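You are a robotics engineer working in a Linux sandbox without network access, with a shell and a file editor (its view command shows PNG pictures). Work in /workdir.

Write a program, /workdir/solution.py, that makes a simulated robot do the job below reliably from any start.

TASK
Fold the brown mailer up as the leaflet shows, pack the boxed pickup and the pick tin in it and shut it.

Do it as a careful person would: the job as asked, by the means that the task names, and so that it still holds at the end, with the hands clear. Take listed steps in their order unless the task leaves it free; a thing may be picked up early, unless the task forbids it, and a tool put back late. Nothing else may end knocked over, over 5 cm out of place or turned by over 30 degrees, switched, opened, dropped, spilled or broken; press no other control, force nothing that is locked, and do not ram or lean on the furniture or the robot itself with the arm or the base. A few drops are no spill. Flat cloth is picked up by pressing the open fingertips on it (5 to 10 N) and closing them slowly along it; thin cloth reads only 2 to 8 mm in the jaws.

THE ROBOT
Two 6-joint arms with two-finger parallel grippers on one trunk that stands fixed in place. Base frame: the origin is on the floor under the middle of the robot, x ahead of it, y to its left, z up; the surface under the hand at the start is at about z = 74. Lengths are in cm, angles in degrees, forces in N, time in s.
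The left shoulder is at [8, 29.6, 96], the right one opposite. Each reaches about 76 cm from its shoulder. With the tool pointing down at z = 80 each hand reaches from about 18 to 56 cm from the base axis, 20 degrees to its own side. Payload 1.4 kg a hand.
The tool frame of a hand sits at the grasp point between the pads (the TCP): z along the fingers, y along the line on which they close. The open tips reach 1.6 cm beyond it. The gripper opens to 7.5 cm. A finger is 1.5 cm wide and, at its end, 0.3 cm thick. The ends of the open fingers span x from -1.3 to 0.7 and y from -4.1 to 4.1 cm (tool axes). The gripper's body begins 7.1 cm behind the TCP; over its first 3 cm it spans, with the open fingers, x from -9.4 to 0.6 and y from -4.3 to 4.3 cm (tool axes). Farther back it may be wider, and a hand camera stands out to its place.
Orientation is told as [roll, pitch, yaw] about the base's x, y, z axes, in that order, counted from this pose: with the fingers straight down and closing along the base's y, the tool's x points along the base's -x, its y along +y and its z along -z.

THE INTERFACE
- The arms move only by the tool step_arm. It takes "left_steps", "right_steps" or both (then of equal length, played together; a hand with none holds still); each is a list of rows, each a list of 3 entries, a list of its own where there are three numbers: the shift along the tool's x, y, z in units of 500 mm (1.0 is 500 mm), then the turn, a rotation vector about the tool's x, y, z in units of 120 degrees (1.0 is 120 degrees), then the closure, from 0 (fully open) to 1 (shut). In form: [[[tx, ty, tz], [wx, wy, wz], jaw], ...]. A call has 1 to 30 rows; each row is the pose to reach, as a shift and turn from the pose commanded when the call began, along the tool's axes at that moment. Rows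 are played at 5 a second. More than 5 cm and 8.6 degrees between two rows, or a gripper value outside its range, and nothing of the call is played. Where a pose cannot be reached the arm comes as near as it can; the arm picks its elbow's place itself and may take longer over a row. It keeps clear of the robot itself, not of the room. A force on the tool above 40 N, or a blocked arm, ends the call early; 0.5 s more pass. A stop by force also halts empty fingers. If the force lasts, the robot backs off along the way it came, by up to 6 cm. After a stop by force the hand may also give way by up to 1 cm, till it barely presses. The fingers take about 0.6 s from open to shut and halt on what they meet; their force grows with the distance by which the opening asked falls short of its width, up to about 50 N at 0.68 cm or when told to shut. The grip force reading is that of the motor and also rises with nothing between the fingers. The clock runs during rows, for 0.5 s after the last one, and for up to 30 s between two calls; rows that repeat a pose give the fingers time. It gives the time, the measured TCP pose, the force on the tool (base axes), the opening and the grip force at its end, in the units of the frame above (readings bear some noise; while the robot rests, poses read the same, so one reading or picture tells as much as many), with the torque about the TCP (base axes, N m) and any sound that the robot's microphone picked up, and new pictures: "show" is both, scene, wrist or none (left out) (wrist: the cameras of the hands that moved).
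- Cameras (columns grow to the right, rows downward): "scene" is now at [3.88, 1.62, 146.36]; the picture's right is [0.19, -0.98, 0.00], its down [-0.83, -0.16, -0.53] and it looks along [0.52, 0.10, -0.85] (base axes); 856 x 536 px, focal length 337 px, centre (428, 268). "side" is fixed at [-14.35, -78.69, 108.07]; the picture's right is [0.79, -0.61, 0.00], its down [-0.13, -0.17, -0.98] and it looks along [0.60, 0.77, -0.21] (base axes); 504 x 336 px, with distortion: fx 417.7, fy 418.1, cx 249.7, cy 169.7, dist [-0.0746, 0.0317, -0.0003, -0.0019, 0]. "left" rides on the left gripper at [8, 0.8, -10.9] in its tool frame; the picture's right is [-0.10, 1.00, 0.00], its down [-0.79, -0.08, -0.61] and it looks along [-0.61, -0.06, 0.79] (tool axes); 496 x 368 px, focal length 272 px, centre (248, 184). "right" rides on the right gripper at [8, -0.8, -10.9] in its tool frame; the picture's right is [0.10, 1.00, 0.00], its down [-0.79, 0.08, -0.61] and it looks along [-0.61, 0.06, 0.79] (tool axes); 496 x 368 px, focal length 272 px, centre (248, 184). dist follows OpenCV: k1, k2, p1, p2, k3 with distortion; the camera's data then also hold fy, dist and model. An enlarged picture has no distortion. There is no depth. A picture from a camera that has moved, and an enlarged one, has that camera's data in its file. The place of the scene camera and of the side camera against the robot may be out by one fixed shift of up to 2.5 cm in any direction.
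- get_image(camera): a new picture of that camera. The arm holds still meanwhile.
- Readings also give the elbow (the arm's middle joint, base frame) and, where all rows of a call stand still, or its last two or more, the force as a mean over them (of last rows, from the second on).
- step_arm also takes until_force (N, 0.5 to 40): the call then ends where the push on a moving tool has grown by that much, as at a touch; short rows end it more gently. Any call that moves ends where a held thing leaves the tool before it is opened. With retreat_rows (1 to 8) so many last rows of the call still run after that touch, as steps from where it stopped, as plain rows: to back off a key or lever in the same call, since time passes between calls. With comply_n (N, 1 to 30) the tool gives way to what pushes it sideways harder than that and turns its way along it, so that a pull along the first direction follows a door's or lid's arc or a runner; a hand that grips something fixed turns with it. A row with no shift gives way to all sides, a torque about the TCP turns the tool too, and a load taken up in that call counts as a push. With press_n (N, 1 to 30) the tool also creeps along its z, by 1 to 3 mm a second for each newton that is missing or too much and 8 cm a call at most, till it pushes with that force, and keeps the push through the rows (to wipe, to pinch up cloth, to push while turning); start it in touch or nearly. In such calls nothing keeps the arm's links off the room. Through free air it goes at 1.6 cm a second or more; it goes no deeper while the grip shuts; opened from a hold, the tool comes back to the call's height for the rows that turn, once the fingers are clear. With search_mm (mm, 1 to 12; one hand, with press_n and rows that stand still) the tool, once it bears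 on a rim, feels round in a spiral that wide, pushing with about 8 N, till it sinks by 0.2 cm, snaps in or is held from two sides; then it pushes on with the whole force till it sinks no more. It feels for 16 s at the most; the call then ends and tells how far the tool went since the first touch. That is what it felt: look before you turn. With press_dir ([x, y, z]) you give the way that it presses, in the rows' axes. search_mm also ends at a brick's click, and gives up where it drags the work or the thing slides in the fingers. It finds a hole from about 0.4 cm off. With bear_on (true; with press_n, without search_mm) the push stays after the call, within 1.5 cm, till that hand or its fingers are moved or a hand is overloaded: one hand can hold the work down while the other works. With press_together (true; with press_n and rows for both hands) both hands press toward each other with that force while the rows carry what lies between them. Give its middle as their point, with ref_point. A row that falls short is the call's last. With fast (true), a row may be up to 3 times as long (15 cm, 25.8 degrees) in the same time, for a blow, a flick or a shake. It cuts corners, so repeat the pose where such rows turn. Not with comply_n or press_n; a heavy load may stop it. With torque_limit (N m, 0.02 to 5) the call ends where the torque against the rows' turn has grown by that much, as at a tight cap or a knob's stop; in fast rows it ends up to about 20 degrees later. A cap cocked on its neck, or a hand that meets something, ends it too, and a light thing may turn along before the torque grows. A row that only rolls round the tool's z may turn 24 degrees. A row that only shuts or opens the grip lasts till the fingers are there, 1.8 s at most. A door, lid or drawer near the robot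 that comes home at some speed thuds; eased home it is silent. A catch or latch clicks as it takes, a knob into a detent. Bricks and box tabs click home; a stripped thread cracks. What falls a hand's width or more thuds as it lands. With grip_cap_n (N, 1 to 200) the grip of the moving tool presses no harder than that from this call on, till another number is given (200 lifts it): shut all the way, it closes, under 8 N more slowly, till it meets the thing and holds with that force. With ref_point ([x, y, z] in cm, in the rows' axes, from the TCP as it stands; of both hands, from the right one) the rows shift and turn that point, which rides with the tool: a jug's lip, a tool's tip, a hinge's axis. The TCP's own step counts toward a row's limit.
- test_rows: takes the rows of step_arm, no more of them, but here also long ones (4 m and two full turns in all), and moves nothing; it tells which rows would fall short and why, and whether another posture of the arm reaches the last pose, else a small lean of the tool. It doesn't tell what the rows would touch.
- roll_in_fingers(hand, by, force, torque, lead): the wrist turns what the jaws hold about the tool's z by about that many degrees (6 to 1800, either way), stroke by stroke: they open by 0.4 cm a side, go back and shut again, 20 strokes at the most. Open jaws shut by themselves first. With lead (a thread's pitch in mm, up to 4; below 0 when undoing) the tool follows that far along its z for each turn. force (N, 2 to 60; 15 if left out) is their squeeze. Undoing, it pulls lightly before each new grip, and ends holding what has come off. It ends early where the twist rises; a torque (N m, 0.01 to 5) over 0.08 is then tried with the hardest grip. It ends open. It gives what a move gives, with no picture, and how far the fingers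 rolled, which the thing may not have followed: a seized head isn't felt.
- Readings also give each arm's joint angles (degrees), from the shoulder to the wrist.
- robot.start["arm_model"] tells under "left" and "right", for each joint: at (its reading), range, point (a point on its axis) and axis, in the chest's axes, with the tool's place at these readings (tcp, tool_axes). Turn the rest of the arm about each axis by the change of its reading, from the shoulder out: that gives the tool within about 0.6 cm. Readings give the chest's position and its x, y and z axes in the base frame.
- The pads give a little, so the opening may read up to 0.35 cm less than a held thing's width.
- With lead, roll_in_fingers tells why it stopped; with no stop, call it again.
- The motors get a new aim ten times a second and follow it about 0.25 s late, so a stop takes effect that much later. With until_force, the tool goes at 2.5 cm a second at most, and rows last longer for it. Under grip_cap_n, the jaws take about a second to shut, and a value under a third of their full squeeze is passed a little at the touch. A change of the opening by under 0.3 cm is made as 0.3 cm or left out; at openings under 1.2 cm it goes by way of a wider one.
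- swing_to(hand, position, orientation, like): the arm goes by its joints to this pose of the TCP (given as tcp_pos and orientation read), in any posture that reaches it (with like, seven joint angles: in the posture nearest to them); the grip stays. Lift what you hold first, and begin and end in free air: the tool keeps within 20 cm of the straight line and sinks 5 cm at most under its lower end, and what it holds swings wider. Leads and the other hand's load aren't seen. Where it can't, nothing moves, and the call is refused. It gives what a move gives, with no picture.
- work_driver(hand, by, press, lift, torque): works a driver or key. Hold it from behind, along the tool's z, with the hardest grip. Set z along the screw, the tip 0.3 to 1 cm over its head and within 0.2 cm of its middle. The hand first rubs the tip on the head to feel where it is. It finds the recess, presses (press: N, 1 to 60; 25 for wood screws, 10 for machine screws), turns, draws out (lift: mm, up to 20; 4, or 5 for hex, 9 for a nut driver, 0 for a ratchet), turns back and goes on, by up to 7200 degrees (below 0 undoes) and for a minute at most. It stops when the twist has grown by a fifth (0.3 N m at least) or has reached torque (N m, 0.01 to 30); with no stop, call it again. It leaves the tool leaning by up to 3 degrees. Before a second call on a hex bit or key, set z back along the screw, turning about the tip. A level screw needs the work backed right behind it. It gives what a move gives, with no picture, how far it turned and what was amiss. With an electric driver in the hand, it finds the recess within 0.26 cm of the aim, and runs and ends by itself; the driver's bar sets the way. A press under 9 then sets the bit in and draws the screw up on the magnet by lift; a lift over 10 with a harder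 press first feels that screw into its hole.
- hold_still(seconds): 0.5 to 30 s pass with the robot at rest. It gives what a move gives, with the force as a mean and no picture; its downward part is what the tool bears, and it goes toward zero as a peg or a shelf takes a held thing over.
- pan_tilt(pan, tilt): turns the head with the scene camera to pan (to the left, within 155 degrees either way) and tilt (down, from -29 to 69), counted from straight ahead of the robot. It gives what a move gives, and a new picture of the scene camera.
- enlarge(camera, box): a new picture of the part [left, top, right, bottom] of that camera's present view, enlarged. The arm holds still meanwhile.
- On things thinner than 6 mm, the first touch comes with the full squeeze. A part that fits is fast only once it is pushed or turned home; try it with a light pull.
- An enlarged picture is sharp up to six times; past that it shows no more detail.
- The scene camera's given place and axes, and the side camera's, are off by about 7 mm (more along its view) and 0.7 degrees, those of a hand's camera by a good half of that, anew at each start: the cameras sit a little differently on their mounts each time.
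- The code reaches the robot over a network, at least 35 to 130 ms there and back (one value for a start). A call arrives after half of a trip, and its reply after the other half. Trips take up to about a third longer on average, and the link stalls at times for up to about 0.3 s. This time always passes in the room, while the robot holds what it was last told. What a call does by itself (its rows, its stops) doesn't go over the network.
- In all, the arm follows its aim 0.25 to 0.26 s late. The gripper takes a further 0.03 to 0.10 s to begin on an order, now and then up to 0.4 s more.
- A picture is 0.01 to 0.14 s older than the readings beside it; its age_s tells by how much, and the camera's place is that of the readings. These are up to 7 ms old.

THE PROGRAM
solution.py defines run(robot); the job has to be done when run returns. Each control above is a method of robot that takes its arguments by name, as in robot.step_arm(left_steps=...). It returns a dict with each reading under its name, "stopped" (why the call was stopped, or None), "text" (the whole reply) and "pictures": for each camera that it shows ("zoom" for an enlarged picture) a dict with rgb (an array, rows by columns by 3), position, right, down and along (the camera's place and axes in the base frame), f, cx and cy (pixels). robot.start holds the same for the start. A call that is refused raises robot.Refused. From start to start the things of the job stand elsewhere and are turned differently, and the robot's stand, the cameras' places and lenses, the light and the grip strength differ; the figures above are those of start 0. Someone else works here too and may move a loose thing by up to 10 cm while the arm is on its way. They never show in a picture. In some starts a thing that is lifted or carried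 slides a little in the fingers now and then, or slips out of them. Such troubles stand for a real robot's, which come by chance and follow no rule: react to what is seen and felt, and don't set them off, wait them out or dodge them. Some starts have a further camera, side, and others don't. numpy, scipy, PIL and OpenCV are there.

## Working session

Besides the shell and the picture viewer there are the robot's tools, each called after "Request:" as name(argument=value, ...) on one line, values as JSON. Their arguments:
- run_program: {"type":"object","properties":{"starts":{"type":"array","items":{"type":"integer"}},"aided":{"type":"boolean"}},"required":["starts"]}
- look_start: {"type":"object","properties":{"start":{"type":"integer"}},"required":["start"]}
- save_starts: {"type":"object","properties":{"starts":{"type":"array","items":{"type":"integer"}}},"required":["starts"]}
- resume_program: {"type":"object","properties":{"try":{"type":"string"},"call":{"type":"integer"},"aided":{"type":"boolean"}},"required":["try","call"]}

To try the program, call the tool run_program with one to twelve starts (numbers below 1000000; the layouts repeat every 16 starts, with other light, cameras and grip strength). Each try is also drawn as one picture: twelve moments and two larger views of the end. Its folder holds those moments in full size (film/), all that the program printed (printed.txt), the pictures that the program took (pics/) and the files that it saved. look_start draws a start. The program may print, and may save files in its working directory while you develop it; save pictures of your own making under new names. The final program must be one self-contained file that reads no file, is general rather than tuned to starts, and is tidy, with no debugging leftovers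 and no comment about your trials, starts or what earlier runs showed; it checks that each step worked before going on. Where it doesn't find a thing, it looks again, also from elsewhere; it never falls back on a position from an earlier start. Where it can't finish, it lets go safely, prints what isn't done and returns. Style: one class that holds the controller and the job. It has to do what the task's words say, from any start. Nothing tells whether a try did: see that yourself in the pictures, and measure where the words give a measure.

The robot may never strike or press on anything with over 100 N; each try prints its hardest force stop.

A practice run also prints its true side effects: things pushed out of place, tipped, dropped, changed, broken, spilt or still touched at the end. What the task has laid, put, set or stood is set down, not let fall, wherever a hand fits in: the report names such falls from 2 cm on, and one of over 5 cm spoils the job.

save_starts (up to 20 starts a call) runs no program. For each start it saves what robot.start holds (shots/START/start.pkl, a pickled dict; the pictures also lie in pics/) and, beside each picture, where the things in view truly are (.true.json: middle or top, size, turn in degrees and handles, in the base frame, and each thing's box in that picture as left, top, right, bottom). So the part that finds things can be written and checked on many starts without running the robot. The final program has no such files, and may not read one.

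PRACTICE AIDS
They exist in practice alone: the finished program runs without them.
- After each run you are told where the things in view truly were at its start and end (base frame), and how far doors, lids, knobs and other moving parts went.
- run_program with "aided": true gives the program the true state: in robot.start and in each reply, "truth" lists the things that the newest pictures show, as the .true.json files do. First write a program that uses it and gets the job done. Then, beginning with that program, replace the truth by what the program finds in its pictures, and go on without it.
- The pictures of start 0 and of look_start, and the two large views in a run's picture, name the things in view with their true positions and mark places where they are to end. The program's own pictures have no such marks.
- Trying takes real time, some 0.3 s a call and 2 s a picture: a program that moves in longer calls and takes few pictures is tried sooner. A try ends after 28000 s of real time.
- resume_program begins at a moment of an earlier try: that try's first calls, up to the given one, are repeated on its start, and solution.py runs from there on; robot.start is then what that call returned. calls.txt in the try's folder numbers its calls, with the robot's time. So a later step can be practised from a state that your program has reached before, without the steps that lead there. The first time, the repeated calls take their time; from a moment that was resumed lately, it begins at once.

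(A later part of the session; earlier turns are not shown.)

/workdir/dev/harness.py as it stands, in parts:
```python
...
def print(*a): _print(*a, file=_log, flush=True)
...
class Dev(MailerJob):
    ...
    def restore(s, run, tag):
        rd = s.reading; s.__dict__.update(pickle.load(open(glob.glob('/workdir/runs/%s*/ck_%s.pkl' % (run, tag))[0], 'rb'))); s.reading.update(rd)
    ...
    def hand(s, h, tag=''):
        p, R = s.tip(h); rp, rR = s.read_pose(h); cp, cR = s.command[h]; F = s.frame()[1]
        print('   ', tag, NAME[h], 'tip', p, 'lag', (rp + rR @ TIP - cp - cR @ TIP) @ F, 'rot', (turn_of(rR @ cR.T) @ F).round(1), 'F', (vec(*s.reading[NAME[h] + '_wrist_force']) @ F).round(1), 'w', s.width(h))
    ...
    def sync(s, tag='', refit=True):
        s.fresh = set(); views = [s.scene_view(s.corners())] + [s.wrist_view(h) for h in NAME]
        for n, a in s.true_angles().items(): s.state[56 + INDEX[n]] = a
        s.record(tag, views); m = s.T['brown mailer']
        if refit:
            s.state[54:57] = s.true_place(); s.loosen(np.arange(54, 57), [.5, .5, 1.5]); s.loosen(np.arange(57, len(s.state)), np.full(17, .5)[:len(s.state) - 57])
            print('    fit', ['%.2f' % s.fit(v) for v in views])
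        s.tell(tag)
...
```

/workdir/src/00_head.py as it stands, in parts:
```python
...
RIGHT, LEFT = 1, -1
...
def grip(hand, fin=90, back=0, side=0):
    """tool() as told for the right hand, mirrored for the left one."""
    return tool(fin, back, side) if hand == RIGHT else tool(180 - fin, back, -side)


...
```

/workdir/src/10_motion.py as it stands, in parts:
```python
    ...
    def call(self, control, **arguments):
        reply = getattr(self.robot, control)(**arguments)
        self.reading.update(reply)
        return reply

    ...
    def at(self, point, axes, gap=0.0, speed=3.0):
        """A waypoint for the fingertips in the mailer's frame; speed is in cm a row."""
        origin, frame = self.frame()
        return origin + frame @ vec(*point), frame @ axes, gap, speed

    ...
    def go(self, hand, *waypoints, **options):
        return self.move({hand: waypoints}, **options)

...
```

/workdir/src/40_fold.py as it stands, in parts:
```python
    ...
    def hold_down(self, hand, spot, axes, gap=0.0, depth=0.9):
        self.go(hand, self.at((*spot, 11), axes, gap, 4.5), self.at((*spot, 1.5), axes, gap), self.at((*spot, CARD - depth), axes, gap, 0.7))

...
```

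```bash
cd /workdir; cat src/00_head.py src/10_motion.py
```

```text
"""Fold the brown mailer, pack the boxed pickup and the pick tin in it, and shut it.

Lengths are in cm and angles in degrees. The mailer's frame has its origin on the table under the
middle of the floor panel, X to the right, Y toward the lid and Z up.
"""
import cv2
import numpy as np
from scipy.spatial.transform import Rotation

RIGHT, LEFT = 1, -1
NAME = {RIGHT: 'right', LEFT: 'left'}
TABLE = 74.0
UP = np.array([0.0, 0.0, 1.0])
FINGERS_DOWN = np.diag([-1.0, 1.0, -1.0])
TIP = np.array([0.1, 0.0, 1.6])
OPEN = 7.5
CARD = 0.3


def vec(*values):
    return np.array(values, float)


def unit(v):
    return v / (np.linalg.norm(v, axis=-1, keepdims=True) + 1e-12)


def turn(v):
    return cv2.Rodrigues(np.radians(np.asarray(v, float)))[0]


def turn_of(matrix):
    return np.degrees(Rotation.from_matrix(matrix).as_rotvec())


def sin(a):
    return np.sin(np.radians(a))


def cos(a):
    return np.cos(np.radians(a))


def atan2(y, x):
    return np.degrees(np.arctan2(y, x))


def wrap(a):
    return (a + 180) % 360 - 180


def tool(fin=90, back=0, side=0):
    """Fingers down with their broad part toward the heading fin; the wrist then leans away from
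    that heading by back, and to the right of it by side."""
    return turn([0, 0, fin]) @ turn([side, 0, 0]) @ turn([0, -back, 0]) @ FINGERS_DOWN


def grip(hand, fin=90, back=0, side=0):
    """tool() as told for the right hand, mirrored for the left one."""
    return tool(fin, back, side) if hand == RIGHT else tool(180 - fin, back, -side)


SQUARE = turn([0, 0, -90])  # the mailer's axes when its lid points away from the robot

# The arm: base turn, upper arm, forearm and wrist link (from the vertical), wrist swing and roll.
UPPER_ARM, FOREARM, WRIST_LINK = 26.4, 25.23, 7.38
WRIST_TO_TCP = vec(4.34, 0, 16.67)


def shoulder(hand):
    return vec(6, -30 * hand, 96)


def joints_of(hand, position, axes):
    """The joint angles for a TCP pose, and how many degrees they keep from the nearest limit."""
    wrist = position - axes @ WRIST_TO_TCP - shoulder(hand)
    heading = atan2(wrist[1], wrist[0])
    local = turn([0, 0, -heading]) @ axes
    link = atan2(local[0, 2], local[2, 2]) % 360
    swing = -np.degrees(np.arcsin(np.clip(local[1, 2], -1, 1)))
    roll = atan2(local[1, 0], local[1, 1])
    out = np.hypot(wrist[0], wrist[1]) - 2 - WRIST_LINK * sin(link)
    up = wrist[2] - WRIST_LINK * cos(link)
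    bend = (out ** 2 + up ** 2 - UPPER_ARM ** 2 - FOREARM ** 2) / (2 * UPPER_ARM * FOREARM)
    elbow = np.degrees(np.arccos(np.clip(bend, -1, 1)))
    upper = atan2(out, up) - atan2(FOREARM * sin(elbow), UPPER_ARM + FOREARM * cos(elbow))
    slack = min(elbow - 12 - 100 * max(bend - 1, 0), 161 - elbow, 88 - abs(link - upper - elbow - 13.75),
                88 - abs(swing), 118 - abs(roll), upper + 88)
    return vec(heading, upper, upper + elbow, link, swing, roll), slack


def pose_of(hand, q):
    out = 2 + UPPER_ARM * sin(q[1]) + FOREARM * sin(q[2]) + WRIST_LINK * sin(q[3])
    up = UPPER_ARM * cos(q[1]) + FOREARM * cos(q[2]) + WRIST_LINK * cos(q[3])
    axes = turn([0, 0, q[0]]) @ turn([0, q[3], 0]) @ turn([q[4], 0, 0]) @ turn([0, 0, q[5]])
    return shoulder(hand) + vec(out * cos(q[0]), out * sin(q[0]), up) + axes @ WRIST_TO_TCP, axes


def blank_panels():
    """The flat blank: for each panel its parent, a point of its crease, the way that it extends
    from there, and its convex outline, which begins and ends on the crease."""
    def both_halves(points):
        return points + [(-x, y) for x, y in reversed(points)]

    panels = {
        'floor': (None, (0, 0), (0, 1), both_halves([(9.33, -5.64), (9.33, 5.64)])),
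        'front': ('floor', (0, -5.64), (0, -1), both_halves([(9, -5.64), (9, -12.45)])),
        'back': ('floor', (0, 5.64), (0, 1), both_halves([(9, 5.64), (9, 12.54)])),
        'lid': ('back', (0, 12.54), (0, 1), both_halves([(8.2, 12.54), (8.2, 23.53)])),
        'tuck': ('lid', (0, 23.53), (0, 1), both_halves(
            [(7.7, 23.53), (7.7, 27.65), (7.5, 28.5), (7.1, 29.1), (6.5, 29.5), (5.7, 29.65)]))}
    ear = [(9, 5.8), (14.05, 5.8), (14.05, 10.7), (11.6, 12.03), (9, 12.24)]
    wing = [(8.2, 12.7), (10.2, 13.3), (11.4, 14.1), (12.2, 14.9), (14.05, 17.3), (14.05, 20.6), (8.2, 22.8)]
    for s in (RIGHT, LEFT):
        for name, parent, outline in (
                ('front ear', 'front', [(x, -y) for x, y in ear]),
                ('back ear', 'back', ear),
                ('wing', 'lid', wing),
                ('outer', 'floor', [(9.33, -5.72), (16.23, -5.72), (16.23, 5.72), (9.33, 5.72)]),
                ('top', ('outer', s), [(16.23, -5.28), (16.92, -5.28), (16.92, 5.28), (16.23, 5.28)]),
                ('inner', ('top', s), [(16.92, -5.28), (23.58, -5.02), (23.58, 5.02), (16.92, 5.28)])):
            panels[name, s] = (parent, (s * outline[0][0], 0), (s, 0), [(s * x, y) for x, y in outline])
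    return panels


def outline_samples(panels, step=0.45):
    """Points along the panels' edges: the panel, the point and the edge's outward normal."""
    owners, points, normals = [], [], []
    for index, (name, (_, _, _, outline)) in enumerate(panels.items()):
        corners = np.array(outline, float)
        for a, b in zip(corners, np.roll(corners, -1, 0)):
            normal = unit(vec(b[1] - a[1], a[0] - b[0]))
            normal *= np.sign(normal @ (a - corners.mean(0)))
            count = max(1, int(np.linalg.norm(b - a) / step))
            for share in (np.arange(count) + 0.5) / count:
                x, y = a + (b - a) * share
                on_notch = y < -12.4 and abs(x) < 1.3
                on_tab = abs(x) > 23.5 and 1.8 < abs(y) < 4.1
                if not (on_notch or on_tab):
                    owners.append(index)
                    points.append((x, y, 0))
                    normals.append((*normal, 0))
    return np.array(owners), np.array(points), np.array(normals)


PANELS = blank_panels()
INDEX = {name: i for i, name in enumerate(PANELS)}
PARENT = [INDEX.get(panel[0]) for panel in PANELS.values()]
CREASE = np.array([(*panel[1], 0) for panel in PANELS.values()], float)
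CREASE_AXIS = np.cross([(*panel[2], 0) for panel in PANELS.values()], UP)
OUTLINE = [np.array([(x, y, 0) for x, y in panel[3]], float) for panel in PANELS.values()]
EDGE_OWNER, EDGE_POINT, EDGE_NORMAL = outline_samples(PANELS)
CARRIED_BY = np.eye(len(PANELS), dtype=bool)
for _child, _parent in enumerate(PARENT[1:], 1):
    CARRIED_BY[_child] |= CARRIED_BY[_parent]


def shape_of(blank):
    """Each panel's rotation and shift from flat coordinates, for blank = (x, y, yaw, creases...)."""
    turns, shifts = [turn([0, 0, blank[2]])], [vec(blank[0], blank[1], TABLE + CARD / 2)]
    for i, parent in enumerate(PARENT[1:], 1):
        turns.append(turns[parent] @ turn(CREASE_AXIS[i] * blank[2 + i]))
        shifts.append(shifts[parent] + (turns[parent] - turns[i]) @ CREASE[i])
    return np.array(turns), np.array(shifts)


def panel_hits(shape, eye, points):
    """For rays from eye through points: the nearest panel met, and where (1 is at the point)."""
    nearest, panel = np.full(len(points), np.inf), np.full(len(points), -1)
    for i, (axes, shift) in enumerate(zip(*shape)):
        start, rays = (eye - shift) @ axes, (points - eye) @ axes
        reach = -start[2] / np.where(np.abs(rays[:, 2]) < 1e-9, 1e-9, rays[:, 2])
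        hit = start[:2] + reach[:, None] * rays[:, :2]
        corners = OUTLINE[i][:, :2]
        along = np.roll(corners, -1, 0) - corners
        cross = along[:, 0] * (hit[:, 1:] - corners[:, 1]) - along[:, 1] * (hit[:, :1] - corners[:, 0])
        better = ((cross > 0).all(1) | (cross < 0).all(1)) & (reach > 0) & (reach < nearest)
        nearest[better], panel[better] = reach[better], i
    return panel, nearest


def project(view, points):
    local = (np.asarray(points, float) - view['eye']) @ view['axes']
    return view['centre'] + view['f'] * local[..., :2] / np.maximum(local[..., 2:], 0.1)


def unproject(view, pixels, height):
    """Where the rays through pixels meet the level that lies height over the table."""
    flat = (np.asarray(pixels, float) - view['centre']) / view['f']
    rays = np.concatenate([flat, np.ones_like(flat[..., :1])], -1) @ view['axes'].T
    return view['eye'] + rays * (TABLE + height - view['eye'][2]) / np.minimum(rays[..., 2:], -1e-3)


def sample(image, pixels):
    pixels = np.clip(pixels - 0.5, -9, 9999).astype(np.float32)
    return cv2.remap(image, pixels[..., 0], pixels[..., 1], cv2.INTER_LINEAR,
                     borderMode=cv2.BORDER_CONSTANT, borderValue=(np.nan,) * 4)


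# The estimate: each arm's errors (joint zeros, their slopes, its stand, its camera's mount), the
# scene camera's error, and the blank's place and crease angles.
ARM_SPREAD = np.r_[0.7, 1.5, 1.5, 4, 2.5, 3.5, [0.4] * 6, 0.9, 0.9, 0.9, 0.6, 0.8, 0.5, [0.5] * 3, [0.45] * 3]
ARM = {RIGHT: slice(0, 24), LEFT: slice(24, 48)}
SCENE = slice(48, 54)
BLANK = slice(54, 56 + len(PANELS))
WORK_MIDDLE = vec(36, 0, 80)


def true_pose(hand, position, axes, errors):
    """Where a hand truly is when it reads this pose: its joints' zeros are off and its wrist sags."""
    q, _ = joints_of(hand, position, axes)
    middle = vec(45 * hand, 45, 140, 170, 0, 0)
    change = errors[:6] + errors[6:12] * np.radians(q - middle)
    change[3] += 0.5 * sin(q[3])
    change[4] += 0.3 * sin(q[4]) * cos(q[3])
    change[1:4] = np.cumsum(change[1:4])
    ideal, moved = pose_of(hand, q), pose_of(hand, q + change)
    stand = turn(errors[15:18])
    place = position + moved[0] - ideal[0]
    return WORK_MIDDLE + stand @ (place - WORK_MIDDLE) + errors[12:15], stand @ moved[1] @ ideal[1].T @ axes


class MailerJob:
    """The controller and the job."""

    def __init__(self, robot):
        self.robot = robot
        self.reading = dict(robot.start)
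        self.command = {hand: self.read_pose(hand) for hand in NAME}
        self.gap = {hand: self.reading[NAME[hand] + '_width'] for hand in NAME}
        spread = np.r_[ARM_SPREAD, ARM_SPREAD, [1.5] * 3, [0.7] * 3, 5, 5, 10, [0.2] * (len(PANELS) - 1)]
        self.state, self.doubt = np.zeros(len(spread)), np.diag(spread ** 2)
        self.scene = robot.start['pictures']['scene']

    # ------------------------------------------------------------------ moving

    def call(self, control, **arguments):
        reply = getattr(self.robot, control)(**arguments)
        self.reading.update(reply)
        return reply

    def read_pose(self, hand):
        angles = self.reading[NAME[hand] + '_orientation']
        axes = Rotation.from_euler('xyz', angles, degrees=True).as_matrix() @ FINGERS_DOWN
        return vec(*self.reading[NAME[hand] + '_tcp_pos']), axes

    def width(self, hand):
        return self.reading[NAME[hand] + '_width']

    def frame(self):
        x, y, yaw = self.state[BLANK][:3]
        return vec(x, y, TABLE), turn([0, 0, yaw])

    def tip(self, hand):
        """The point between a hand's fingertips and the tool's axes, in the mailer's frame."""
        position, axes = true_pose(hand, *self.read_pose(hand), self.state[ARM[hand]])
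        origin, frame = self.frame()
        return (position + axes @ TIP - origin) @ frame, frame.T @ axes

    def at(self, point, axes, gap=0.0, speed=3.0):
        """A waypoint for the fingertips in the mailer's frame; speed is in cm a row."""
        origin, frame = self.frame()
        return origin + frame @ vec(*point), frame @ axes, gap, speed

    def aim(self, hand, point, axes):
        """The pose to command so that the fingertips truly come to point."""
        wanted = point - axes @ TIP
        position, turned = wanted, axes
        for _ in range(4):
            got, got_axes = true_pose(hand, position, turned, self.state[ARM[hand]])
            position, turned = position + wanted - got, axes @ got_axes.T @ turned
        return position, turned

    def rows_to(self, hand, waypoints):
        rows, (position, axes), gap = [], self.command[hand], self.gap[hand]
        for point, new_axes, new_gap, speed in waypoints:
            new_position, new_axes = self.aim(hand, point, new_axes)
            start, end = position + axes @ TIP, new_position + new_axes @ TIP
            twist = turn_of(axes.T @ new_axes)
            count = int(max(np.linalg.norm(end - start) / speed, np.linalg.norm(twist) / min(8, 3 + 2 * speed))) + 1
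            for share in np.arange(1, count + 1) / count:
                between = axes @ turn(twist * share)
                rows.append((start + (end - start) * share - between @ TIP, between, gap + (new_gap - gap) * share))
            position, axes, gap = new_position, new_axes, new_gap
        return rows

    def move(self, paths, **options):
        """Play each hand's waypoints, both hands at once. False if the robot stopped on the way."""
        rows = {hand: self.rows_to(hand, waypoints) for hand, waypoints in paths.items()}
        count = max(map(len, rows.values()))
        for first in range(0, count, 30):
            steps, ends = {}, {}
            for hand, path in rows.items():
                part = (path + path[-1:] * (count - len(path)))[first:first + 30]
                position, axes = self.command[hand]
                steps[NAME[hand] + '_steps'] = [
                    [((p - position) @ axes / 50).tolist(), (turn_of(axes.T @ a) / 120).tolist(),
                     float(np.clip(1 - gap / OPEN, 0, 1))] for p, a, gap in part]
                ends[hand] = part[-1]
            reply = self.call('step_arm', **steps, **options)
            for hand, (position, axes, gap) in ends.items():
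                self.command[hand], self.gap[hand] = (position, axes), gap
            if reply['stopped'] or 'out of reach' in reply['text']:
                for hand in rows:
                    self.command[hand] = self.read_pose(hand)
                return False
        return True

    def go(self, hand, *waypoints, **options):
        return self.move({hand: waypoints}, **options)

    def wait(self, seconds):
        while seconds > 0:
            self.call('hold_still', seconds=float(np.clip(seconds, 0.5, 30)))
            seconds -= 30
```

```bash
cd /workdir; cat src/20_fit.py src/30_setup.py src/40_fold.py; cat dev/harness.py dev/e5.py dev/mk
```

```text
    # ------------------------------------------------------------------ seeing

    def view_of(self, picture, hand=None):
        """A picture with its camera as told; hand names the arm that carries the camera."""
        logs = np.log(cv2.GaussianBlur(picture['rgb'].astype(np.float32) + 6, (0, 0), 0.7))
        told = vec(*picture['position']), np.stack([picture[k] for k in ('right', 'down', 'along')], 1)
        view = {'rgb': picture['rgb'], 'logs': logs, 'f': picture['f'], 'centre': vec(picture['cx'], picture['cy']),
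                'told': told, 'hand': hand, 'read': hand and self.read_pose(hand)}
        view['eye'], view['axes'] = self.camera_of(view, self.state)
        return view

    @staticmethod
    def camera_of(view, state):
        eye, axes = view['told']
        if view['hand'] is None:
            return eye + state[SCENE][:3], turn(state[SCENE][3:]) @ axes
        errors, (position, tool_axes) = state[ARM[view['hand']]], view['read']
        true_position, true_axes = true_pose(view['hand'], position, tool_axes, errors)
        return (true_position + true_axes @ ((eye - position) @ tool_axes + errors[18:21]),
                true_axes @ turn(errors[21:24]) @ tool_axes.T @ axes)

    def wrist_view(self, hand):
        return self.view_of(self.call('get_image', camera=NAME[hand])['pictures'][NAME[hand]], hand)

    def scene_view(self, points=None):
        """The scene camera's picture, enlarged round points if there are any."""
        if points is None:
            self.scene = self.call('get_image', camera='scene')['pictures']['scene']
            return self.view_of(self.scene)
        pixels = project(self.view_of(self.scene), points)
        size = vec(*self.scene['rgb'].shape[1::-1])
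        half = size / 2 * np.clip((np.ptp(pixels, axis=0) / size).max() * 1.15, 1 / 6, 1)
        middle = np.clip((pixels.min(0) + pixels.max(0)) / 2, half, size - half)
        box = [int(v) for v in np.r_[middle - half, middle + half]]
        return self.view_of(self.call('enlarge', camera='scene', box=box)['pictures']['zoom'])

    def corners(self):
        return np.vstack([outline @ axes.T + shift for outline, axes, shift in zip(OUTLINE, *shape_of(self.state[BLANK]))])

    @staticmethod
    def visible_edges(view, shape):
        """The edge points that a view should show: panel, point, pixel, outward normal in the picture,
        and whether more card lies beyond them."""
        turns, shifts = shape[0][EDGE_OWNER], shape[1][EDGE_OWNER]
        points = np.einsum('nij,nj->ni', turns, EDGE_POINT) + shifts
        outward, faces = np.einsum('nij,nj->ni', turns, EDGE_NORMAL), turns[:, :, 2]
        distance = np.linalg.norm(points - view['eye'], axis=1)
        sight = unit(points - view['eye'])
        across = unit(np.cross(sight, np.cross(faces, outward)))
        across *= np.sign((across * outward).sum(1))[:, None]
        points = points + faces * np.sign((across * faces).sum(1))[:, None] * CARD / 2
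        pixels = project(view, points)
        normals = unit(project(view, points + 0.01 * across) - pixels)
        along = unit(project(view, points + 0.01 * np.cross(faces, outward)) - pixels)
        normals = unit(normals - along * (normals * along).sum(1)[:, None])
        inside, _ = panel_hits(shape, view['eye'], points - 0.45 * across)
        beyond, reach = panel_hits(shape, view['eye'], points + 0.3 * across)
        behind = (reach - 1) * distance
        parallel = np.abs((shape[0][beyond, :, 2] * faces).sum(1)) > 0.9
        hidden = (beyond >= 0) & ((behind < -0.6) | (parallel & (behind < 1.0)))
        size = view['rgb'].shape[1::-1]
        keep = ((inside == EDGE_OWNER) & ~hidden & ((pixels > 2) & (pixels < vec(*size) - 2)).all(1)
                & ((points - view['eye']) @ view['axes'][:, 2] > 3))
        return EDGE_OWNER[keep], points[keep], pixels[keep], normals[keep], beyond[keep] >= 0

    @staticmethod
    def edge_strength(view, pixels, normals, on_card, reach):
        """How much the picture looks like a card's edge at offsets along each normal."""
        offsets = np.arange(-reach - 4, reach + 4.1, 0.5)
        strip = sample(view['logs'], pixels[:, None] + offsets[None, :, None] * normals[:, None])
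        blue, brown, light = strip[..., 2], strip[..., 0] - strip[..., 2], strip[..., 0]
        lit = (light[:, :-16] > 4.25) & (light[:, 16:] > 4.25)
        on_table = np.where(brown[:, :-16] - brown[:, 16:] > 0.22, blue[:, 10:-6] - blue[:, 6:-10], 0)
        shaded = np.where(np.minimum(brown[:, :-16], brown[:, 16:]) > 0.45, np.abs(light[:, 10:-6] - light[:, 6:-10]), 0)
        return offsets[8:-8], np.nan_to_num(np.where(on_card[:, None], shaded, on_table) * lit)

    def edge_equations(self, view, blank, reach):
        """For each edge point found: its miss in pixels, and the miss's derivatives by the camera's
        shift and turn and by the blank's numbers. Also which points were to be seen and found."""
        shape = shape_of(blank)
        owners, points, pixels, normals, on_card = self.visible_edges(view, shape)
        if not len(owners):
            return np.zeros(0), np.zeros((0, 6 + len(blank))), on_card, on_card
        offsets, strength = self.edge_strength(view, pixels, normals, on_card, reach)
        best = (strength * np.exp(-0.5 * (offsets / reach) ** 2)).argmax(1)
        rows, peak = np.arange(len(best)), np.clip(best, 1, len(offsets) - 2)
        before, top, after = strength[rows, peak - 1], strength[rows, peak], strength[rows, peak + 1]
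        found = (best == peak) & (top > np.where(on_card, 0.07, 0.1))
        miss = offsets[peak] + 0.25 * np.clip((before - after) / np.minimum(before - 2 * top + after, -1e-6), -2, 2)
        local = (points - view['eye']) @ view['axes']
        slope = np.c_[normals, -(normals * local[:, :2]).sum(1) / local[:, 2]] * view['f'] / local[:, 2:] @ view['axes'].T
        hinges = np.einsum('nij,nj->ni', shape[0], CREASE) + shape[1]
        axes = np.einsum('nij,nj->ni', shape[0], CREASE_AXIS)
        axes[0] = UP
        by_angle = (np.cross(points[:, None] - hinges, slope[:, None]) * axes).sum(2) * CARRIED_BY[owners]
        by_camera = np.c_[-slope, -np.radians(np.cross(points - view['eye'], slope))]
        return miss[found], np.c_[by_camera, slope[:, :2], np.radians(by_angle)][found], on_card, found

    def fit(self, view, reaches=(12, 8, 5, 3, 3)):
        """Fit the blank's edges to a view and, if they match, update the whole estimate by it.
        Returns the share of the edges against the table that matched."""
        eye, axes = self.camera_of(view, self.state)
        blank = self.state[BLANK].copy()
        link = np.zeros((6 + len(blank), len(self.state)))
        link[6:, BLANK] = np.eye(len(blank))
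        for i in range(len(self.state))[ARM.get(view['hand'], SCENE)]:
            nudged = self.camera_of(view, self.state + 0.01 * (np.arange(len(self.state)) == i))
            link[:6, i] = np.r_[nudged[0] - eye, turn_of(nudged[1] @ axes.T)] / 0.01
        play = np.r_[[0.12] * 3, [0.25] * 3] if view['hand'] else np.full(6, 0.02)
        prior = link @ self.doubt @ link.T + np.diag(np.r_[play, np.full(len(blank), 0.02)] ** 2)
        prior_weight, change = np.linalg.inv(prior), np.zeros(len(prior))
        for reach in reaches:
            view['eye'], view['axes'] = eye + change[:3], turn(change[3:6]) @ axes
            miss, slopes, on_card, found = self.edge_equations(view, blank + change[6:], reach)
            noise = max(reach / 6, 0.6) * np.where(on_card[found], 2.5, 1)
            step = np.zeros_like(change)
            for _ in range(4):
                weights = 0.15 / (noise ** 2 + (miss - slopes @ step) ** 2)
                weight = prior_weight + slopes.T @ (weights[:, None] * slopes)
                step = np.linalg.solve(weight, slopes.T @ (weights * miss) - prior_weight @ change)
            change += step
        view['eye'], view['axes'] = eye + change[:3], turn(change[3:6]) @ axes
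        matched = (~on_card[found] & (np.abs(miss - slopes @ step) < 1.5)).sum()
        share = matched / max((~on_card).sum(), 1)
        view['surprise'] = change @ prior_weight @ change
        if matched < 30 or share < 0.2 or view['surprise'] > 90:
            view['eye'], view['axes'] = eye, axes
            return 0.0
        gain = self.doubt @ link.T @ prior_weight
        self.state += gain @ change
        self.doubt -= gain @ (prior - np.linalg.inv(weight)) @ gain.T
        return share

    def loosen(self, entries, spreads):
        """Forget what was known of these entries of the estimate, beyond their values."""
        self.doubt[entries, :] = self.doubt[:, entries] = 0
        self.doubt[entries, entries] = np.square(spreads)

    def fit_fingertips(self, view):
        """Learn a camera's mount from where its open fingertips lie in a view."""
        hand, entries = view['hand'], np.arange(len(self.state))[ARM[view['hand']]][18:]
        position, axes = view['read']
        eye, camera = (view['told'][0] - position) @ axes, axes.T @ view['told'][1]
        tips = vec([0.5, -self.width(hand) / 2 - 0.15, 1.63], [0.5, self.width(hand) / 2 + 0.15, 1.63])

        def expected(mount):
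            return project(dict(view, eye=eye + mount[:3], axes=turn(mount[3:]) @ camera), tips).ravel()

        seen = []
        for u, v in expected(np.zeros(6)).reshape(2, 2).astype(int):
            patch = view['rgb'][v - 28:v + 28, u - 28:u + 28].max(2).astype(np.float32)
            patch = cv2.resize(patch, None, fx=4, fy=4, interpolation=cv2.INTER_CUBIC)
            dark, light = np.percentile(patch, [3, 70])
            labels = cv2.connectedComponents((patch < 0.6 * dark + 0.4 * light).astype(np.uint8))[1]
            rows, columns = np.where(labels == np.bincount(labels[-1][labels[-1] > 0], minlength=2).argmax())
            if light < 100 or not len(rows) or rows.min() < 4 or np.ptp(columns[rows < rows.min() + 8]) > 32:
                return False
            seen += [(columns[rows < rows.min() + 8].mean() + 0.5) / 4 + u - 28, rows.min() / 4 + v - 28]
        miss = seen - expected(self.state[entries])
        link = np.zeros((4, len(self.state)))
        link[:, entries] = np.stack([expected(self.state[entries] + step) - expected(self.state[entries])
                                     for step in 0.01 * np.eye(6)], 1) / 0.01
        weight = np.linalg.inv(link @ self.doubt @ link.T + 0.7 ** 2 * np.eye(4))
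        if miss @ weight @ miss > 25:
            return False
        gain = self.doubt @ link.T @ weight
        self.state += gain @ miss
        self.doubt -= gain @ link @ self.doubt
        return True

    # ------------------------------------------------------------------ getting ready

    def park(self, *hands):
        """Raise the hands and take them to the sides, out of the scene camera's way."""
        paths = {}
        for hand in hands or NAME:
            position, axes = true_pose(hand, *self.read_pose(hand), self.state[ARM[hand]])
            tip = position + axes @ TIP
            paths[hand] = [(vec(tip[0], tip[1], max(tip[2], TABLE + 15)), axes, self.gap[hand], 4.5),
                           (vec(31, -38 * hand, TABLE + 19), SQUARE @ grip(hand, 100, 0, 10), self.gap[hand], 4.5)]
        self.move(paths)

    def calibrate(self, poses):
        """Look at the flat blank from these tool poses, to learn how the hands are off."""
        for (ahead, aside, height), *orientation in poses:
            middle = vec(*np.clip(self.state[BLANK][:2], (34, -7), (40, 7)), TABLE)
            self.move({hand: [(middle + (ahead, -aside * hand, height), SQUARE @ grip(hand, *orientation), OPEN, 4.5)]
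                       for hand in NAME})
            for hand in NAME:
                view = self.wrist_view(hand)
                self.fit_fingertips(view)
                self.fit(view, (40, 40, 25, 15, 8, 4, 3, 3))

    def slide_blank(self, hand, goal, spot=(0, 3)):
        """Press both fingertips on the blank at spot and take it to goal = (x, y, yaw)."""
        start = self.state[BLANK][:3].copy()
        twist = wrap(goal[2] - start[2])
        axes = tool(hand * 20 - twist / 2 - start[2], 12)
        self.go(hand, self.at((*spot, 12), axes, OPEN, 4.5), self.at((*spot, 1.5), axes, OPEN), self.at((*spot, -0.4), axes, OPEN, 0.7))
        path = []
        for share in np.linspace(0, 1, 9)[1:]:
            self.state[BLANK][:3] = start + share * np.r_[goal[:2] - start[:2], twist]
            path.append(self.at((*spot, -0.4), axes, OPEN, 1.0))
        self.go(hand, *path, self.at((*spot, 1.5), axes, OPEN, 0.7), self.at((*spot, 12), axes, OPEN))

    # ------------------------------------------------------------------ folding

    def angle(self, panel):
        return self.state[BLANK][2 + INDEX[panel]]

    def place_of(self, panel, angles=()):
        """A panel's rotation and shift in the mailer's frame, with some creases set anew."""
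        blank = np.r_[0, 0, 0, self.state[BLANK][3:]]
        for name, value in dict(angles).items():
            blank[2 + INDEX[name]] = value
        turns, shifts = shape_of(blank)
        return turns[INDEX[panel]], shifts[INDEX[panel]] - TABLE * UP

    def hold_down(self, hand, spot, axes, gap=0.0, depth=0.9):
        self.go(hand, self.at((*spot, 11), axes, gap, 4.5), self.at((*spot, 1.5), axes, gap), self.at((*spot, CARD - depth), axes, gap, 0.7))

    def lift_off(self, hand, height=11):
        point, axes = self.tip(hand)
        return [self.at(point + UP * 1.5, axes, self.gap[hand], 1), self.at((*point[:2], max(height, point[2] + 2)), axes, self.gap[hand])]

    def push_flap_over(self, hand, crease, outward, length, lean, last=140):
        """Catch a flat flap's edge with the shut fingers and push it round its crease to last degrees.
        lean(side) gives the tool's axes when it leans outward by side."""
        def stop(reach, height, side, speed):
            return self.at((*(vec(*crease) + reach * vec(*outward)), height), lean(side), 0, speed)

        self.go(hand, stop(length + 1.3, 9, 0, 4.5), stop(length + 1.3, 1.2, 0, 3), stop(length + 1.3, -0.35, 0, 0.5))
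        path = [stop(length - 0.6, -0.1, 0, 0.4)]
        for angle in [3, 6, 10, *range(20, last + 1, 10)]:
            radius = length - np.interp(angle, (0, 50, 90), (0, 0, 1.6))
            side = np.interp(angle, (20, 70), (0, 30))
            bite = np.interp(angle, (0, 40, 90, 130), (0.6, 0.6, -0.4, 0))
            path.append(stop(radius * cos(angle) - bite, radius * sin(angle) + np.interp(angle, (0, 90, 140), (0, 0.2, 0.1)), side, 0.4 if angle < 20 else 1))
        self.go(hand, *path)
        return path


import pickle, glob, time
np.set_printoptions(precision=2, suppress=True, linewidth=170)
_log = open('log.txt', 'w'); _print = print
def print(*a): _print(*a, file=_log, flush=True)
TRUE = {'front': 'front wall', 'back': 'back wall', 'lid': 'lid', 'tuck': 'tuck flap'}
for _s in NAME:
    for _k, _v in (('front ear', 'front ear'), ('back ear', 'back ear'), ('wing', 'lid wing'), ('outer', 'outer wall'), ('top', 'wall top'), ('inner', 'inner wall')):
        TRUE[_k, _s] = NAME[_s] + ' ' + _v
def short(n): return n if isinstance(n, str) else 'RL'[n[1] < 0] + ''.join(w[0] for w in n[0].split())
class Dev(MailerJob):
    def __init__(s, robot):
        s.T = {}; s.calls = 0; s.nrec = 0; s.fresh = set()
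        if 'scene' not in (robot.start.get('pictures') or {}):
            robot.start['pictures'] = {'scene': None}
        super().__init__(robot); s.take(robot.start)
    def take(s, r):
        for t in r.get('truth') or []: s.T[t['name']] = t; s.fresh.add(t['name'])
    def call(s, control, **k):
        r = super().call(control, **k); s.calls += 1; s.take(r)
        if r.get('stopped'): print('STOP', s.calls, r['stopped'])
        if r.get('sound') or 'click' in r['text'] or 'thud' in r['text']: print('SOUND', s.calls, r.get('sound') or [l for l in r['text'].split('\n') if 'click' in l or 'thud' in l])
        if 'short' in r['text'] and control == 'step_arm': print('SHORT', s.calls, '|'.join(l[:300] for l in r['text'].split('\n') if 'short' in l or 'command' in l))
        return r
    def rows_to(s, hand, w):
        rows = super().rows_to(hand, w); sl = [joints_of(hand, p, a) for p, a, g in rows]; q, m = min(sl, key=lambda x: x[1])
        if m < 0: print('IK', s.calls, NAME[hand], 'slack %.0f' % m, q)
        return rows
    def ckpt(s, tag):
        print('CKPT', tag, 'call', s.calls, 't=%.0f' % s.reading['clock'])
        pickle.dump({k: v for k, v in s.__dict__.items() if k != 'robot'}, open('ck_%s.pkl' % tag, 'wb'))
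    def restore(s, run, tag):
        rd = s.reading; s.__dict__.update(pickle.load(open(glob.glob('/workdir/runs/%s*/ck_%s.pkl' % (run, tag))[0], 'rb'))); s.reading.update(rd)
    def true_angles(s): return {n: s.T['brown mailer ' + v]['now'] for n, v in TRUE.items() if 'brown mailer ' + v in s.T}
    def tell(s, tag=''):
        m = s.T['brown mailer']
        print('%-10s t=%.0f' % (tag, s.reading['clock']), m['centre'], m['yaw'], m['tilt'], 'est', s.state[54:57],
              ' '.join('%s%s=%.0f' % (short(n), '' if 'brown mailer ' + TRUE[n] in s.fresh else '?', a) for n, a in s.true_angles().items() if abs(a) > .7))
    def peek(s, tag='', hands=()):
        s.fresh = set(); v = s.scene_view(s.frame()[0] + vec([-14, -24, 0], [26, 24, 0], [0, 0, 18])); s.tell(tag)
        for h in hands: s.hand(h)
        return v
    def hand(s, h, tag=''):
        p, R = s.tip(h); rp, rR = s.read_pose(h); cp, cR = s.command[h]; F = s.frame()[1]
        print('   ', tag, NAME[h], 'tip', p, 'lag', (rp + rR @ TIP - cp - cR @ TIP) @ F, 'rot', (turn_of(rR @ cR.T) @ F).round(1), 'F', (vec(*s.reading[NAME[h] + '_wrist_force']) @ F).round(1), 'w', s.width(h))
    def record(s, tag, views):
        s.nrec += 1
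        pickle.dump(dict(tag=tag, state=s.state.copy(), doubt=s.doubt.copy(), T=dict(s.T), angles=s.true_angles(),
                         views=[dict(v, logs=None, rgb=cv2.imencode('.png', v['rgb'])[1]) for v in views]), open('rec_%02d.pkl' % s.nrec, 'wb'))
    def sync(s, tag='', refit=True):
        s.fresh = set(); views = [s.scene_view(s.corners())] + [s.wrist_view(h) for h in NAME]
        for n, a in s.true_angles().items(): s.state[56 + INDEX[n]] = a
        s.record(tag, views); m = s.T['brown mailer']
        if refit:
            s.state[54:57] = s.true_place(); s.loosen(np.arange(54, 57), [.5, .5, 1.5]); s.loosen(np.arange(57, len(s.state)), np.full(17, .5)[:len(s.state) - 57])
            print('    fit', ['%.2f' % s.fit(v) for v in views])
        s.tell(tag)
    def true_place(s):
        m = s.T['brown mailer']; return vec(*m['centre'][:2], m['yaw']) + getattr(s, 'bias', 0)
    def note_bias(s):
        s.bias = 0; s.bias = s.state[54:57] - s.true_place(); print('bias', s.bias)
CAL=[((2,17,12),90,0,0),((2,15,11),90,20,45),((-2,15,11),130,35,0),((-5,14,12),175,30,0),((6,16,9),90,15,10),((0,14,13),90,50,10),((-2,15,12),170,25,-40)]
def run(robot):
    d=Dev(robot); d.park(); d.call('pan_tilt',pan=0,tilt=62); d.scene_view()
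    d.state[54:57]=d.true_place()
    print(d.fit(d.scene_view(d.corners()),(40,40,25,15,8,4,3,3)))
    d.calibrate(CAL); d.park(); d.note_bias(); d.sync('start')
    d.slide_blank(RIGHT,vec(30,0,-90)); d.park(); d.sync('slid'); d.ckpt('slid')
    for h in (RIGHT,LEFT):
        d.hold_down(-h,(-3*h,18),grip(-h,90,15,35)); d.hand(-h,'hold')
        path=d.push_flap_over(h,(8.2*h,19),(h,0),5.85,lambda sd:grip(h,90,15,sd)); d.peek('over',(h,-h))
        for t in ((0,10,20,30,60) if h==RIGHT else (10,)):
            d.wait(t); d.go(h,*path[-2:-9:-1]); d.peek('rest+%d'%t); d.go(h,*path[-8:])
        d.go(h,*path[-2:-9:-1])
        d.move({k:d.lift_off(k) for k in NAME}); d.park(); d.sync('wing')
    d.ckpt('wings')
#!/bin/bash
cd /workdir; cat src/[0-8]*.py dev/harness.py dev/$1.py > solution.py; python3 -m py_compile solution.py
```

```bash
cd /workdir; ls runs; ls runs/013*; ls runs/013*/pics | head -80; dev/l; cat runs/013*/calls.txt | cut -c1-150 | sed -n 30,60p
```

```text
002_start4
003_start14
004_start14
005_start14
006_start14
007_start14
008_start14
009_start13
009_start14
009_start24
010_start14
011_start13
011_start24
012_start13
013_start13
calls.txt
ck_slid.pkl
ck_wings.pkl
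film
film.png
log.txt
pics
printed.txt
rec_01.pkl
rec_02.pkl
rec_03.pkl
rec_04.pkl
solution.py
000_left.json
000_left.png
000_right.json
000_right.png
000_scene.json
000_scene.png
000_side.json
000_side.png
002_scene.json
002_scene.png
003_scene.json
003_scene.png
004_zoom.json
004_zoom.png
006_right.json
006_right.png
007_left.json
007_left.png
009_right.json
009_right.png
010_left.json
010_left.png
013_right.json
013_right.png
014_left.json
014_left.png
016_right.json
016_right.png
017_left.json
017_left.png
020_right.json
020_right.png
021_left.json
021_left.png
023_right.json
023_right.png
024_left.json
024_left.png
027_right.json
027_right.png
028_left.json
028_left.png
030_zoom.json
030_zoom.png
031_right.json
031_right.png
032_left.json
032_left.png
038_zoom.json
038_zoom.png
039_right.json
039_right.png
040_left.json
040_left.png
046_zoom.json
046_zoom.png
048_zoom.json
048_zoom.png
053_zoom.json
053_zoom.png
058_zoom.json
058_zoom.png
063_zoom.json
063_zoom.png
070_zoom.json
070_zoom.png
076_zoom.json
076_zoom.png
077_right.json
077_right.png
078_left.json
078_left.png
083_zoom.json
083_zoom.png
087_zoom.json
087_zoom.png
092_zoom.json
092_zoom.png
093_right.json
093_right.png
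== runs/013_start13
0.9206798866855525
bias [ 0.67  0.21 -0.56]
    fit ['0.93', '0.54', '0.62']
start      t=24 [35.2, -3.3, 74.1] -79.0 0 est [ 35.85  -3.09 -79.59] 
    fit ['0.88', '0.64', '0.66']
slid       t=34 [32.6, -0.8, 74.2] -80.0 0 est [ 33.29  -0.59 -80.17] 
CKPT slid call 35 t=34
    hold left tip [-2.51 18.11  0.3 ] lag [0.5  0.12 0.9 ] rot [ 0.  -1.8 -0.6] F [-3.9 -3.3 10.3] w 0.0
over       t=48 [32.9, -1.1, 74.2] -80.0 0 est [ 33.29  -0.59 -80.17] 
     right tip [ 5.02 19.08  2.94] lag [0.08 0.08 0.11] rot [-0.   0.1  0.2] F [ 1.4 -6.6  1.3] w 0.0
     left tip [-2.45 18.1   0.32] lag [0.56 0.12 0.92] rot [-0.1 -2.2 -0.6] F [-3.5 -2.1  7.9] w 0.0
rest+0     t=50 [32.9, -1.1, 74.2] -80.0 0 est [ 33.29  -0.59 -80.17] 
rest+10    t=65 [32.9, -1.1, 74.2] -80.0 0 est [ 33.29  -0.59 -80.17] 
rest+20    t=90 [32.9, -1.1, 74.2] -80.0 0 est [ 33.29  -0.59 -80.17] 
rest+30    t=125 [32.9, -1.1, 74.2] -80.0 0 est [ 33.29  -0.59 -80.17] 
rest+60    t=190 [32.9, -1.1, 74.2] -80.0 0 est [ 33.29  -0.59 -80.17] 
    fit ['0.92', '0.97', '0.98']
wing       t=199 [32.9, -1.1, 74.2] -80.0 0 est [ 33.57  -0.88 -80.45] 
    hold right tip [ 2.61 18.19  0.45] lag [-0.39  0.2   1.05] rot [0.2 1.7 0.4] F [2.3 0.4 7.8] w 0.0
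over       t=214 [33.1, -0.7, 74.2] -80.0 0 est [ 33.57  -0.88 -80.45] 
     left tip [-5.01 18.88  3.05] lag [-0.07 -0.12  0.22] rot [-0.3 -0.1 -0.2] F [-1.6 -4.2  2.3] w 0.0
     right tip [ 2.56 18.2   0.44] lag [-0.44  0.22  1.04] rot [0.2 2.  0.3] F [ 1.4 -1.7  8. ] w 0.0
rest+10    t=226 [33.1, -0.7, 74.2] -80.0 0 est [ 33.57  -0.88 -80.45] 
    fit ['0.93', '0.96', '0.98']
wing       t=235 [33.1, -0.7, 74.2] -80.0 0 est [ 33.72  -0.53 -80.2 ] 
CKPT wings call 79 t=235
30 27.9 s step_arm
31 31.5 s step_arm
32 34.1 s step_arm
33 34.1 s enlarge
34 34.2 s get_image
35 34.3 s get_image
36 38.2 s step_arm
37 41.8 s step_arm
38 48.3 s step_arm
39 48.4 s enlarge
40 50.4 s step_arm
41 50.4 s enlarge
42 52.7 s step_arm
43 63.2 s hold_still
44 65.2 s step_arm
45 65.3 s enlarge
46 67.5 s step_arm
47 88.0 s hold_still
48 90.0 s step_arm
49 90.1 s enlarge
50 92.3 s step_arm
51 122.9 s hold_still
52 124.9 s step_arm
53 124.9 s enlarge
54 127.1 s step_arm
55 157.7 s hold_still
56 188.3 s hold_still
57 190.2 s step_arm
58 190.3 s enlarge
59 192.5 s step_arm
60 194.5 s step_arm
```

View /workdir/start0/pics/000_scene.png

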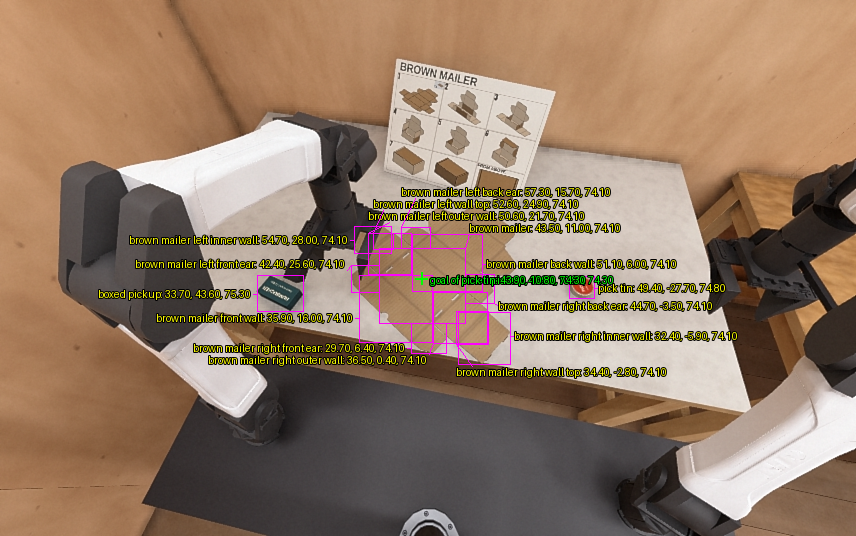

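```bash
cd /workdir; cat dev/mont.py; python3 dev/mont.py 013 zoom 2:6 2 800; ls runs/013*/film
```

```text
import sys,glob
from PIL import Image,ImageDraw
# mont.py run pattern [first last] cols width
run=sorted(glob.glob(f'/workdir/runs/*{sys.argv[1]}*'))[-1] if sys.argv[1]!='L' else sorted(glob.glob('/workdir/runs/*'),key=lambda s:int(s.split('/')[-1].split('_')[0]))[-1]
fs=sorted(f for f in glob.glob(f'{run}/pics/*.png') if any(k in f.split('/')[-1] for k in sys.argv[2].split(',')))
sl=sys.argv[3] if len(sys.argv)>3 else ':'
fs=eval(f'fs[{sl}]') if ':' in sl else [fs[int(i)] for i in sl.split(',')]
cols=int(sys.argv[4]) if len(sys.argv)>4 else 3; w=int(sys.argv[5]) if len(sys.argv)>5 else 520
ims=[Image.open(f) for f in fs]; h=max(int(w*i.height/i.width) for i in ims)
W=Image.new('RGB',(cols*w,h*((len(fs)+cols-1)//cols)))
for i,(f,im) in enumerate(zip(fs,ims)):
    im=im.convert('RGB').resize((w,int(w*im.height/im.width)),Image.LANCZOS); ImageDraw.Draw(im).text((3,3),f.split('/')[-1][:-4],fill=(0,255,0)); W.paste(im,((i%cols)*w,(i//cols)*h))
W.save('/tmp/a.png'); print(run,len(fs))
/workdir/runs/013_start13 4
00_0s.png
01_3s.png
02_10s.png
03_20s.png
04_34s.png
05_42s.png
06_63s.png
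07_88s.png
08_158s.png
09_199s.png
10_214s.png
11_235s.png
```

View /tmp/a.png

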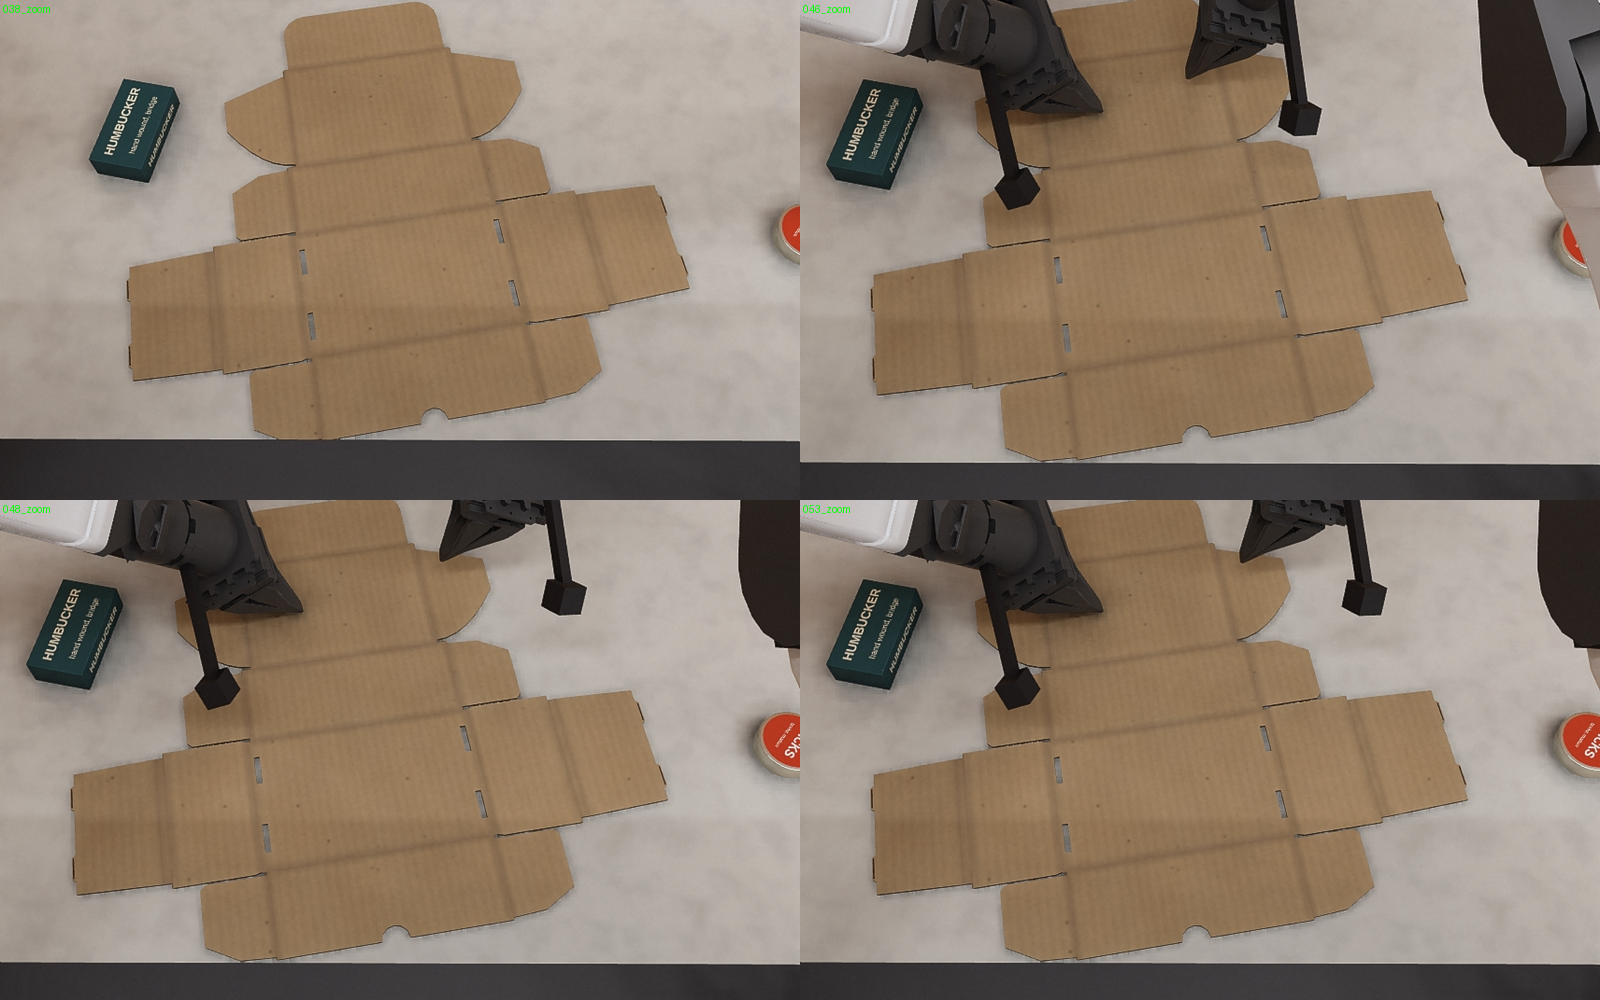

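```bash
cd /workdir; cat > dev/e6.py <<'EOF'
def run(robot):
    d=Dev(robot); d.restore('013','slid'); h=RIGHT
    d.hold_down(-h,(-3*h,18),grip(-h,90,15,35)); d.hand(-h,'hold')
    d.sync('held')
    def wing():
        d.call('get_image',camera='right'); return d.T['brown mailer right lid wing']['now']
    d.go(h,d.at((15.5,19,9),grip(h,90,0,0),0,4.5))
    for back,side,touch,z,bite in ((15,0,-.35,-.1,.6),(0,0,-.35,-.1,.6),(0,0,-.5,-.3,1.0),(15,0,-.5,-.3,1.0),(0,-10,-.5,-.3,1.0),(0,10,-.5,-.3,1.0),(15,-10,-.5,-.3,1.0),(0,0,-.5,-.3,1.5),(0,-20,-.5,-.3,1.0)):
        R=grip(h,90,back,side); print('variant',back,side,touch,z,bite)
        d.go(h,d.at((15.4,19,1.2),R,0),d.at((15.4,19,touch),R,0,.5)); d.hand(h,'touch')
        d.go(h,d.at((14.05-bite,19,z),R,0,.4)); d.hand(h,'slid %.0f'%wing())
        d.go(h,d.at((14.05-bite,19,.7),R,0,.3)); d.hand(h,'up.7 %.0f'%wing())
        d.go(h,d.at((14.05-bite-.2,19,1.7),R,0,.4)); d.hand(h,'up1.7 %.0f'%wing())
        d.go(h,d.at((15.4,19,2),R,0,1)); d.sync('after')
EOF
dev/mk e6
```

```text
(no output)
```

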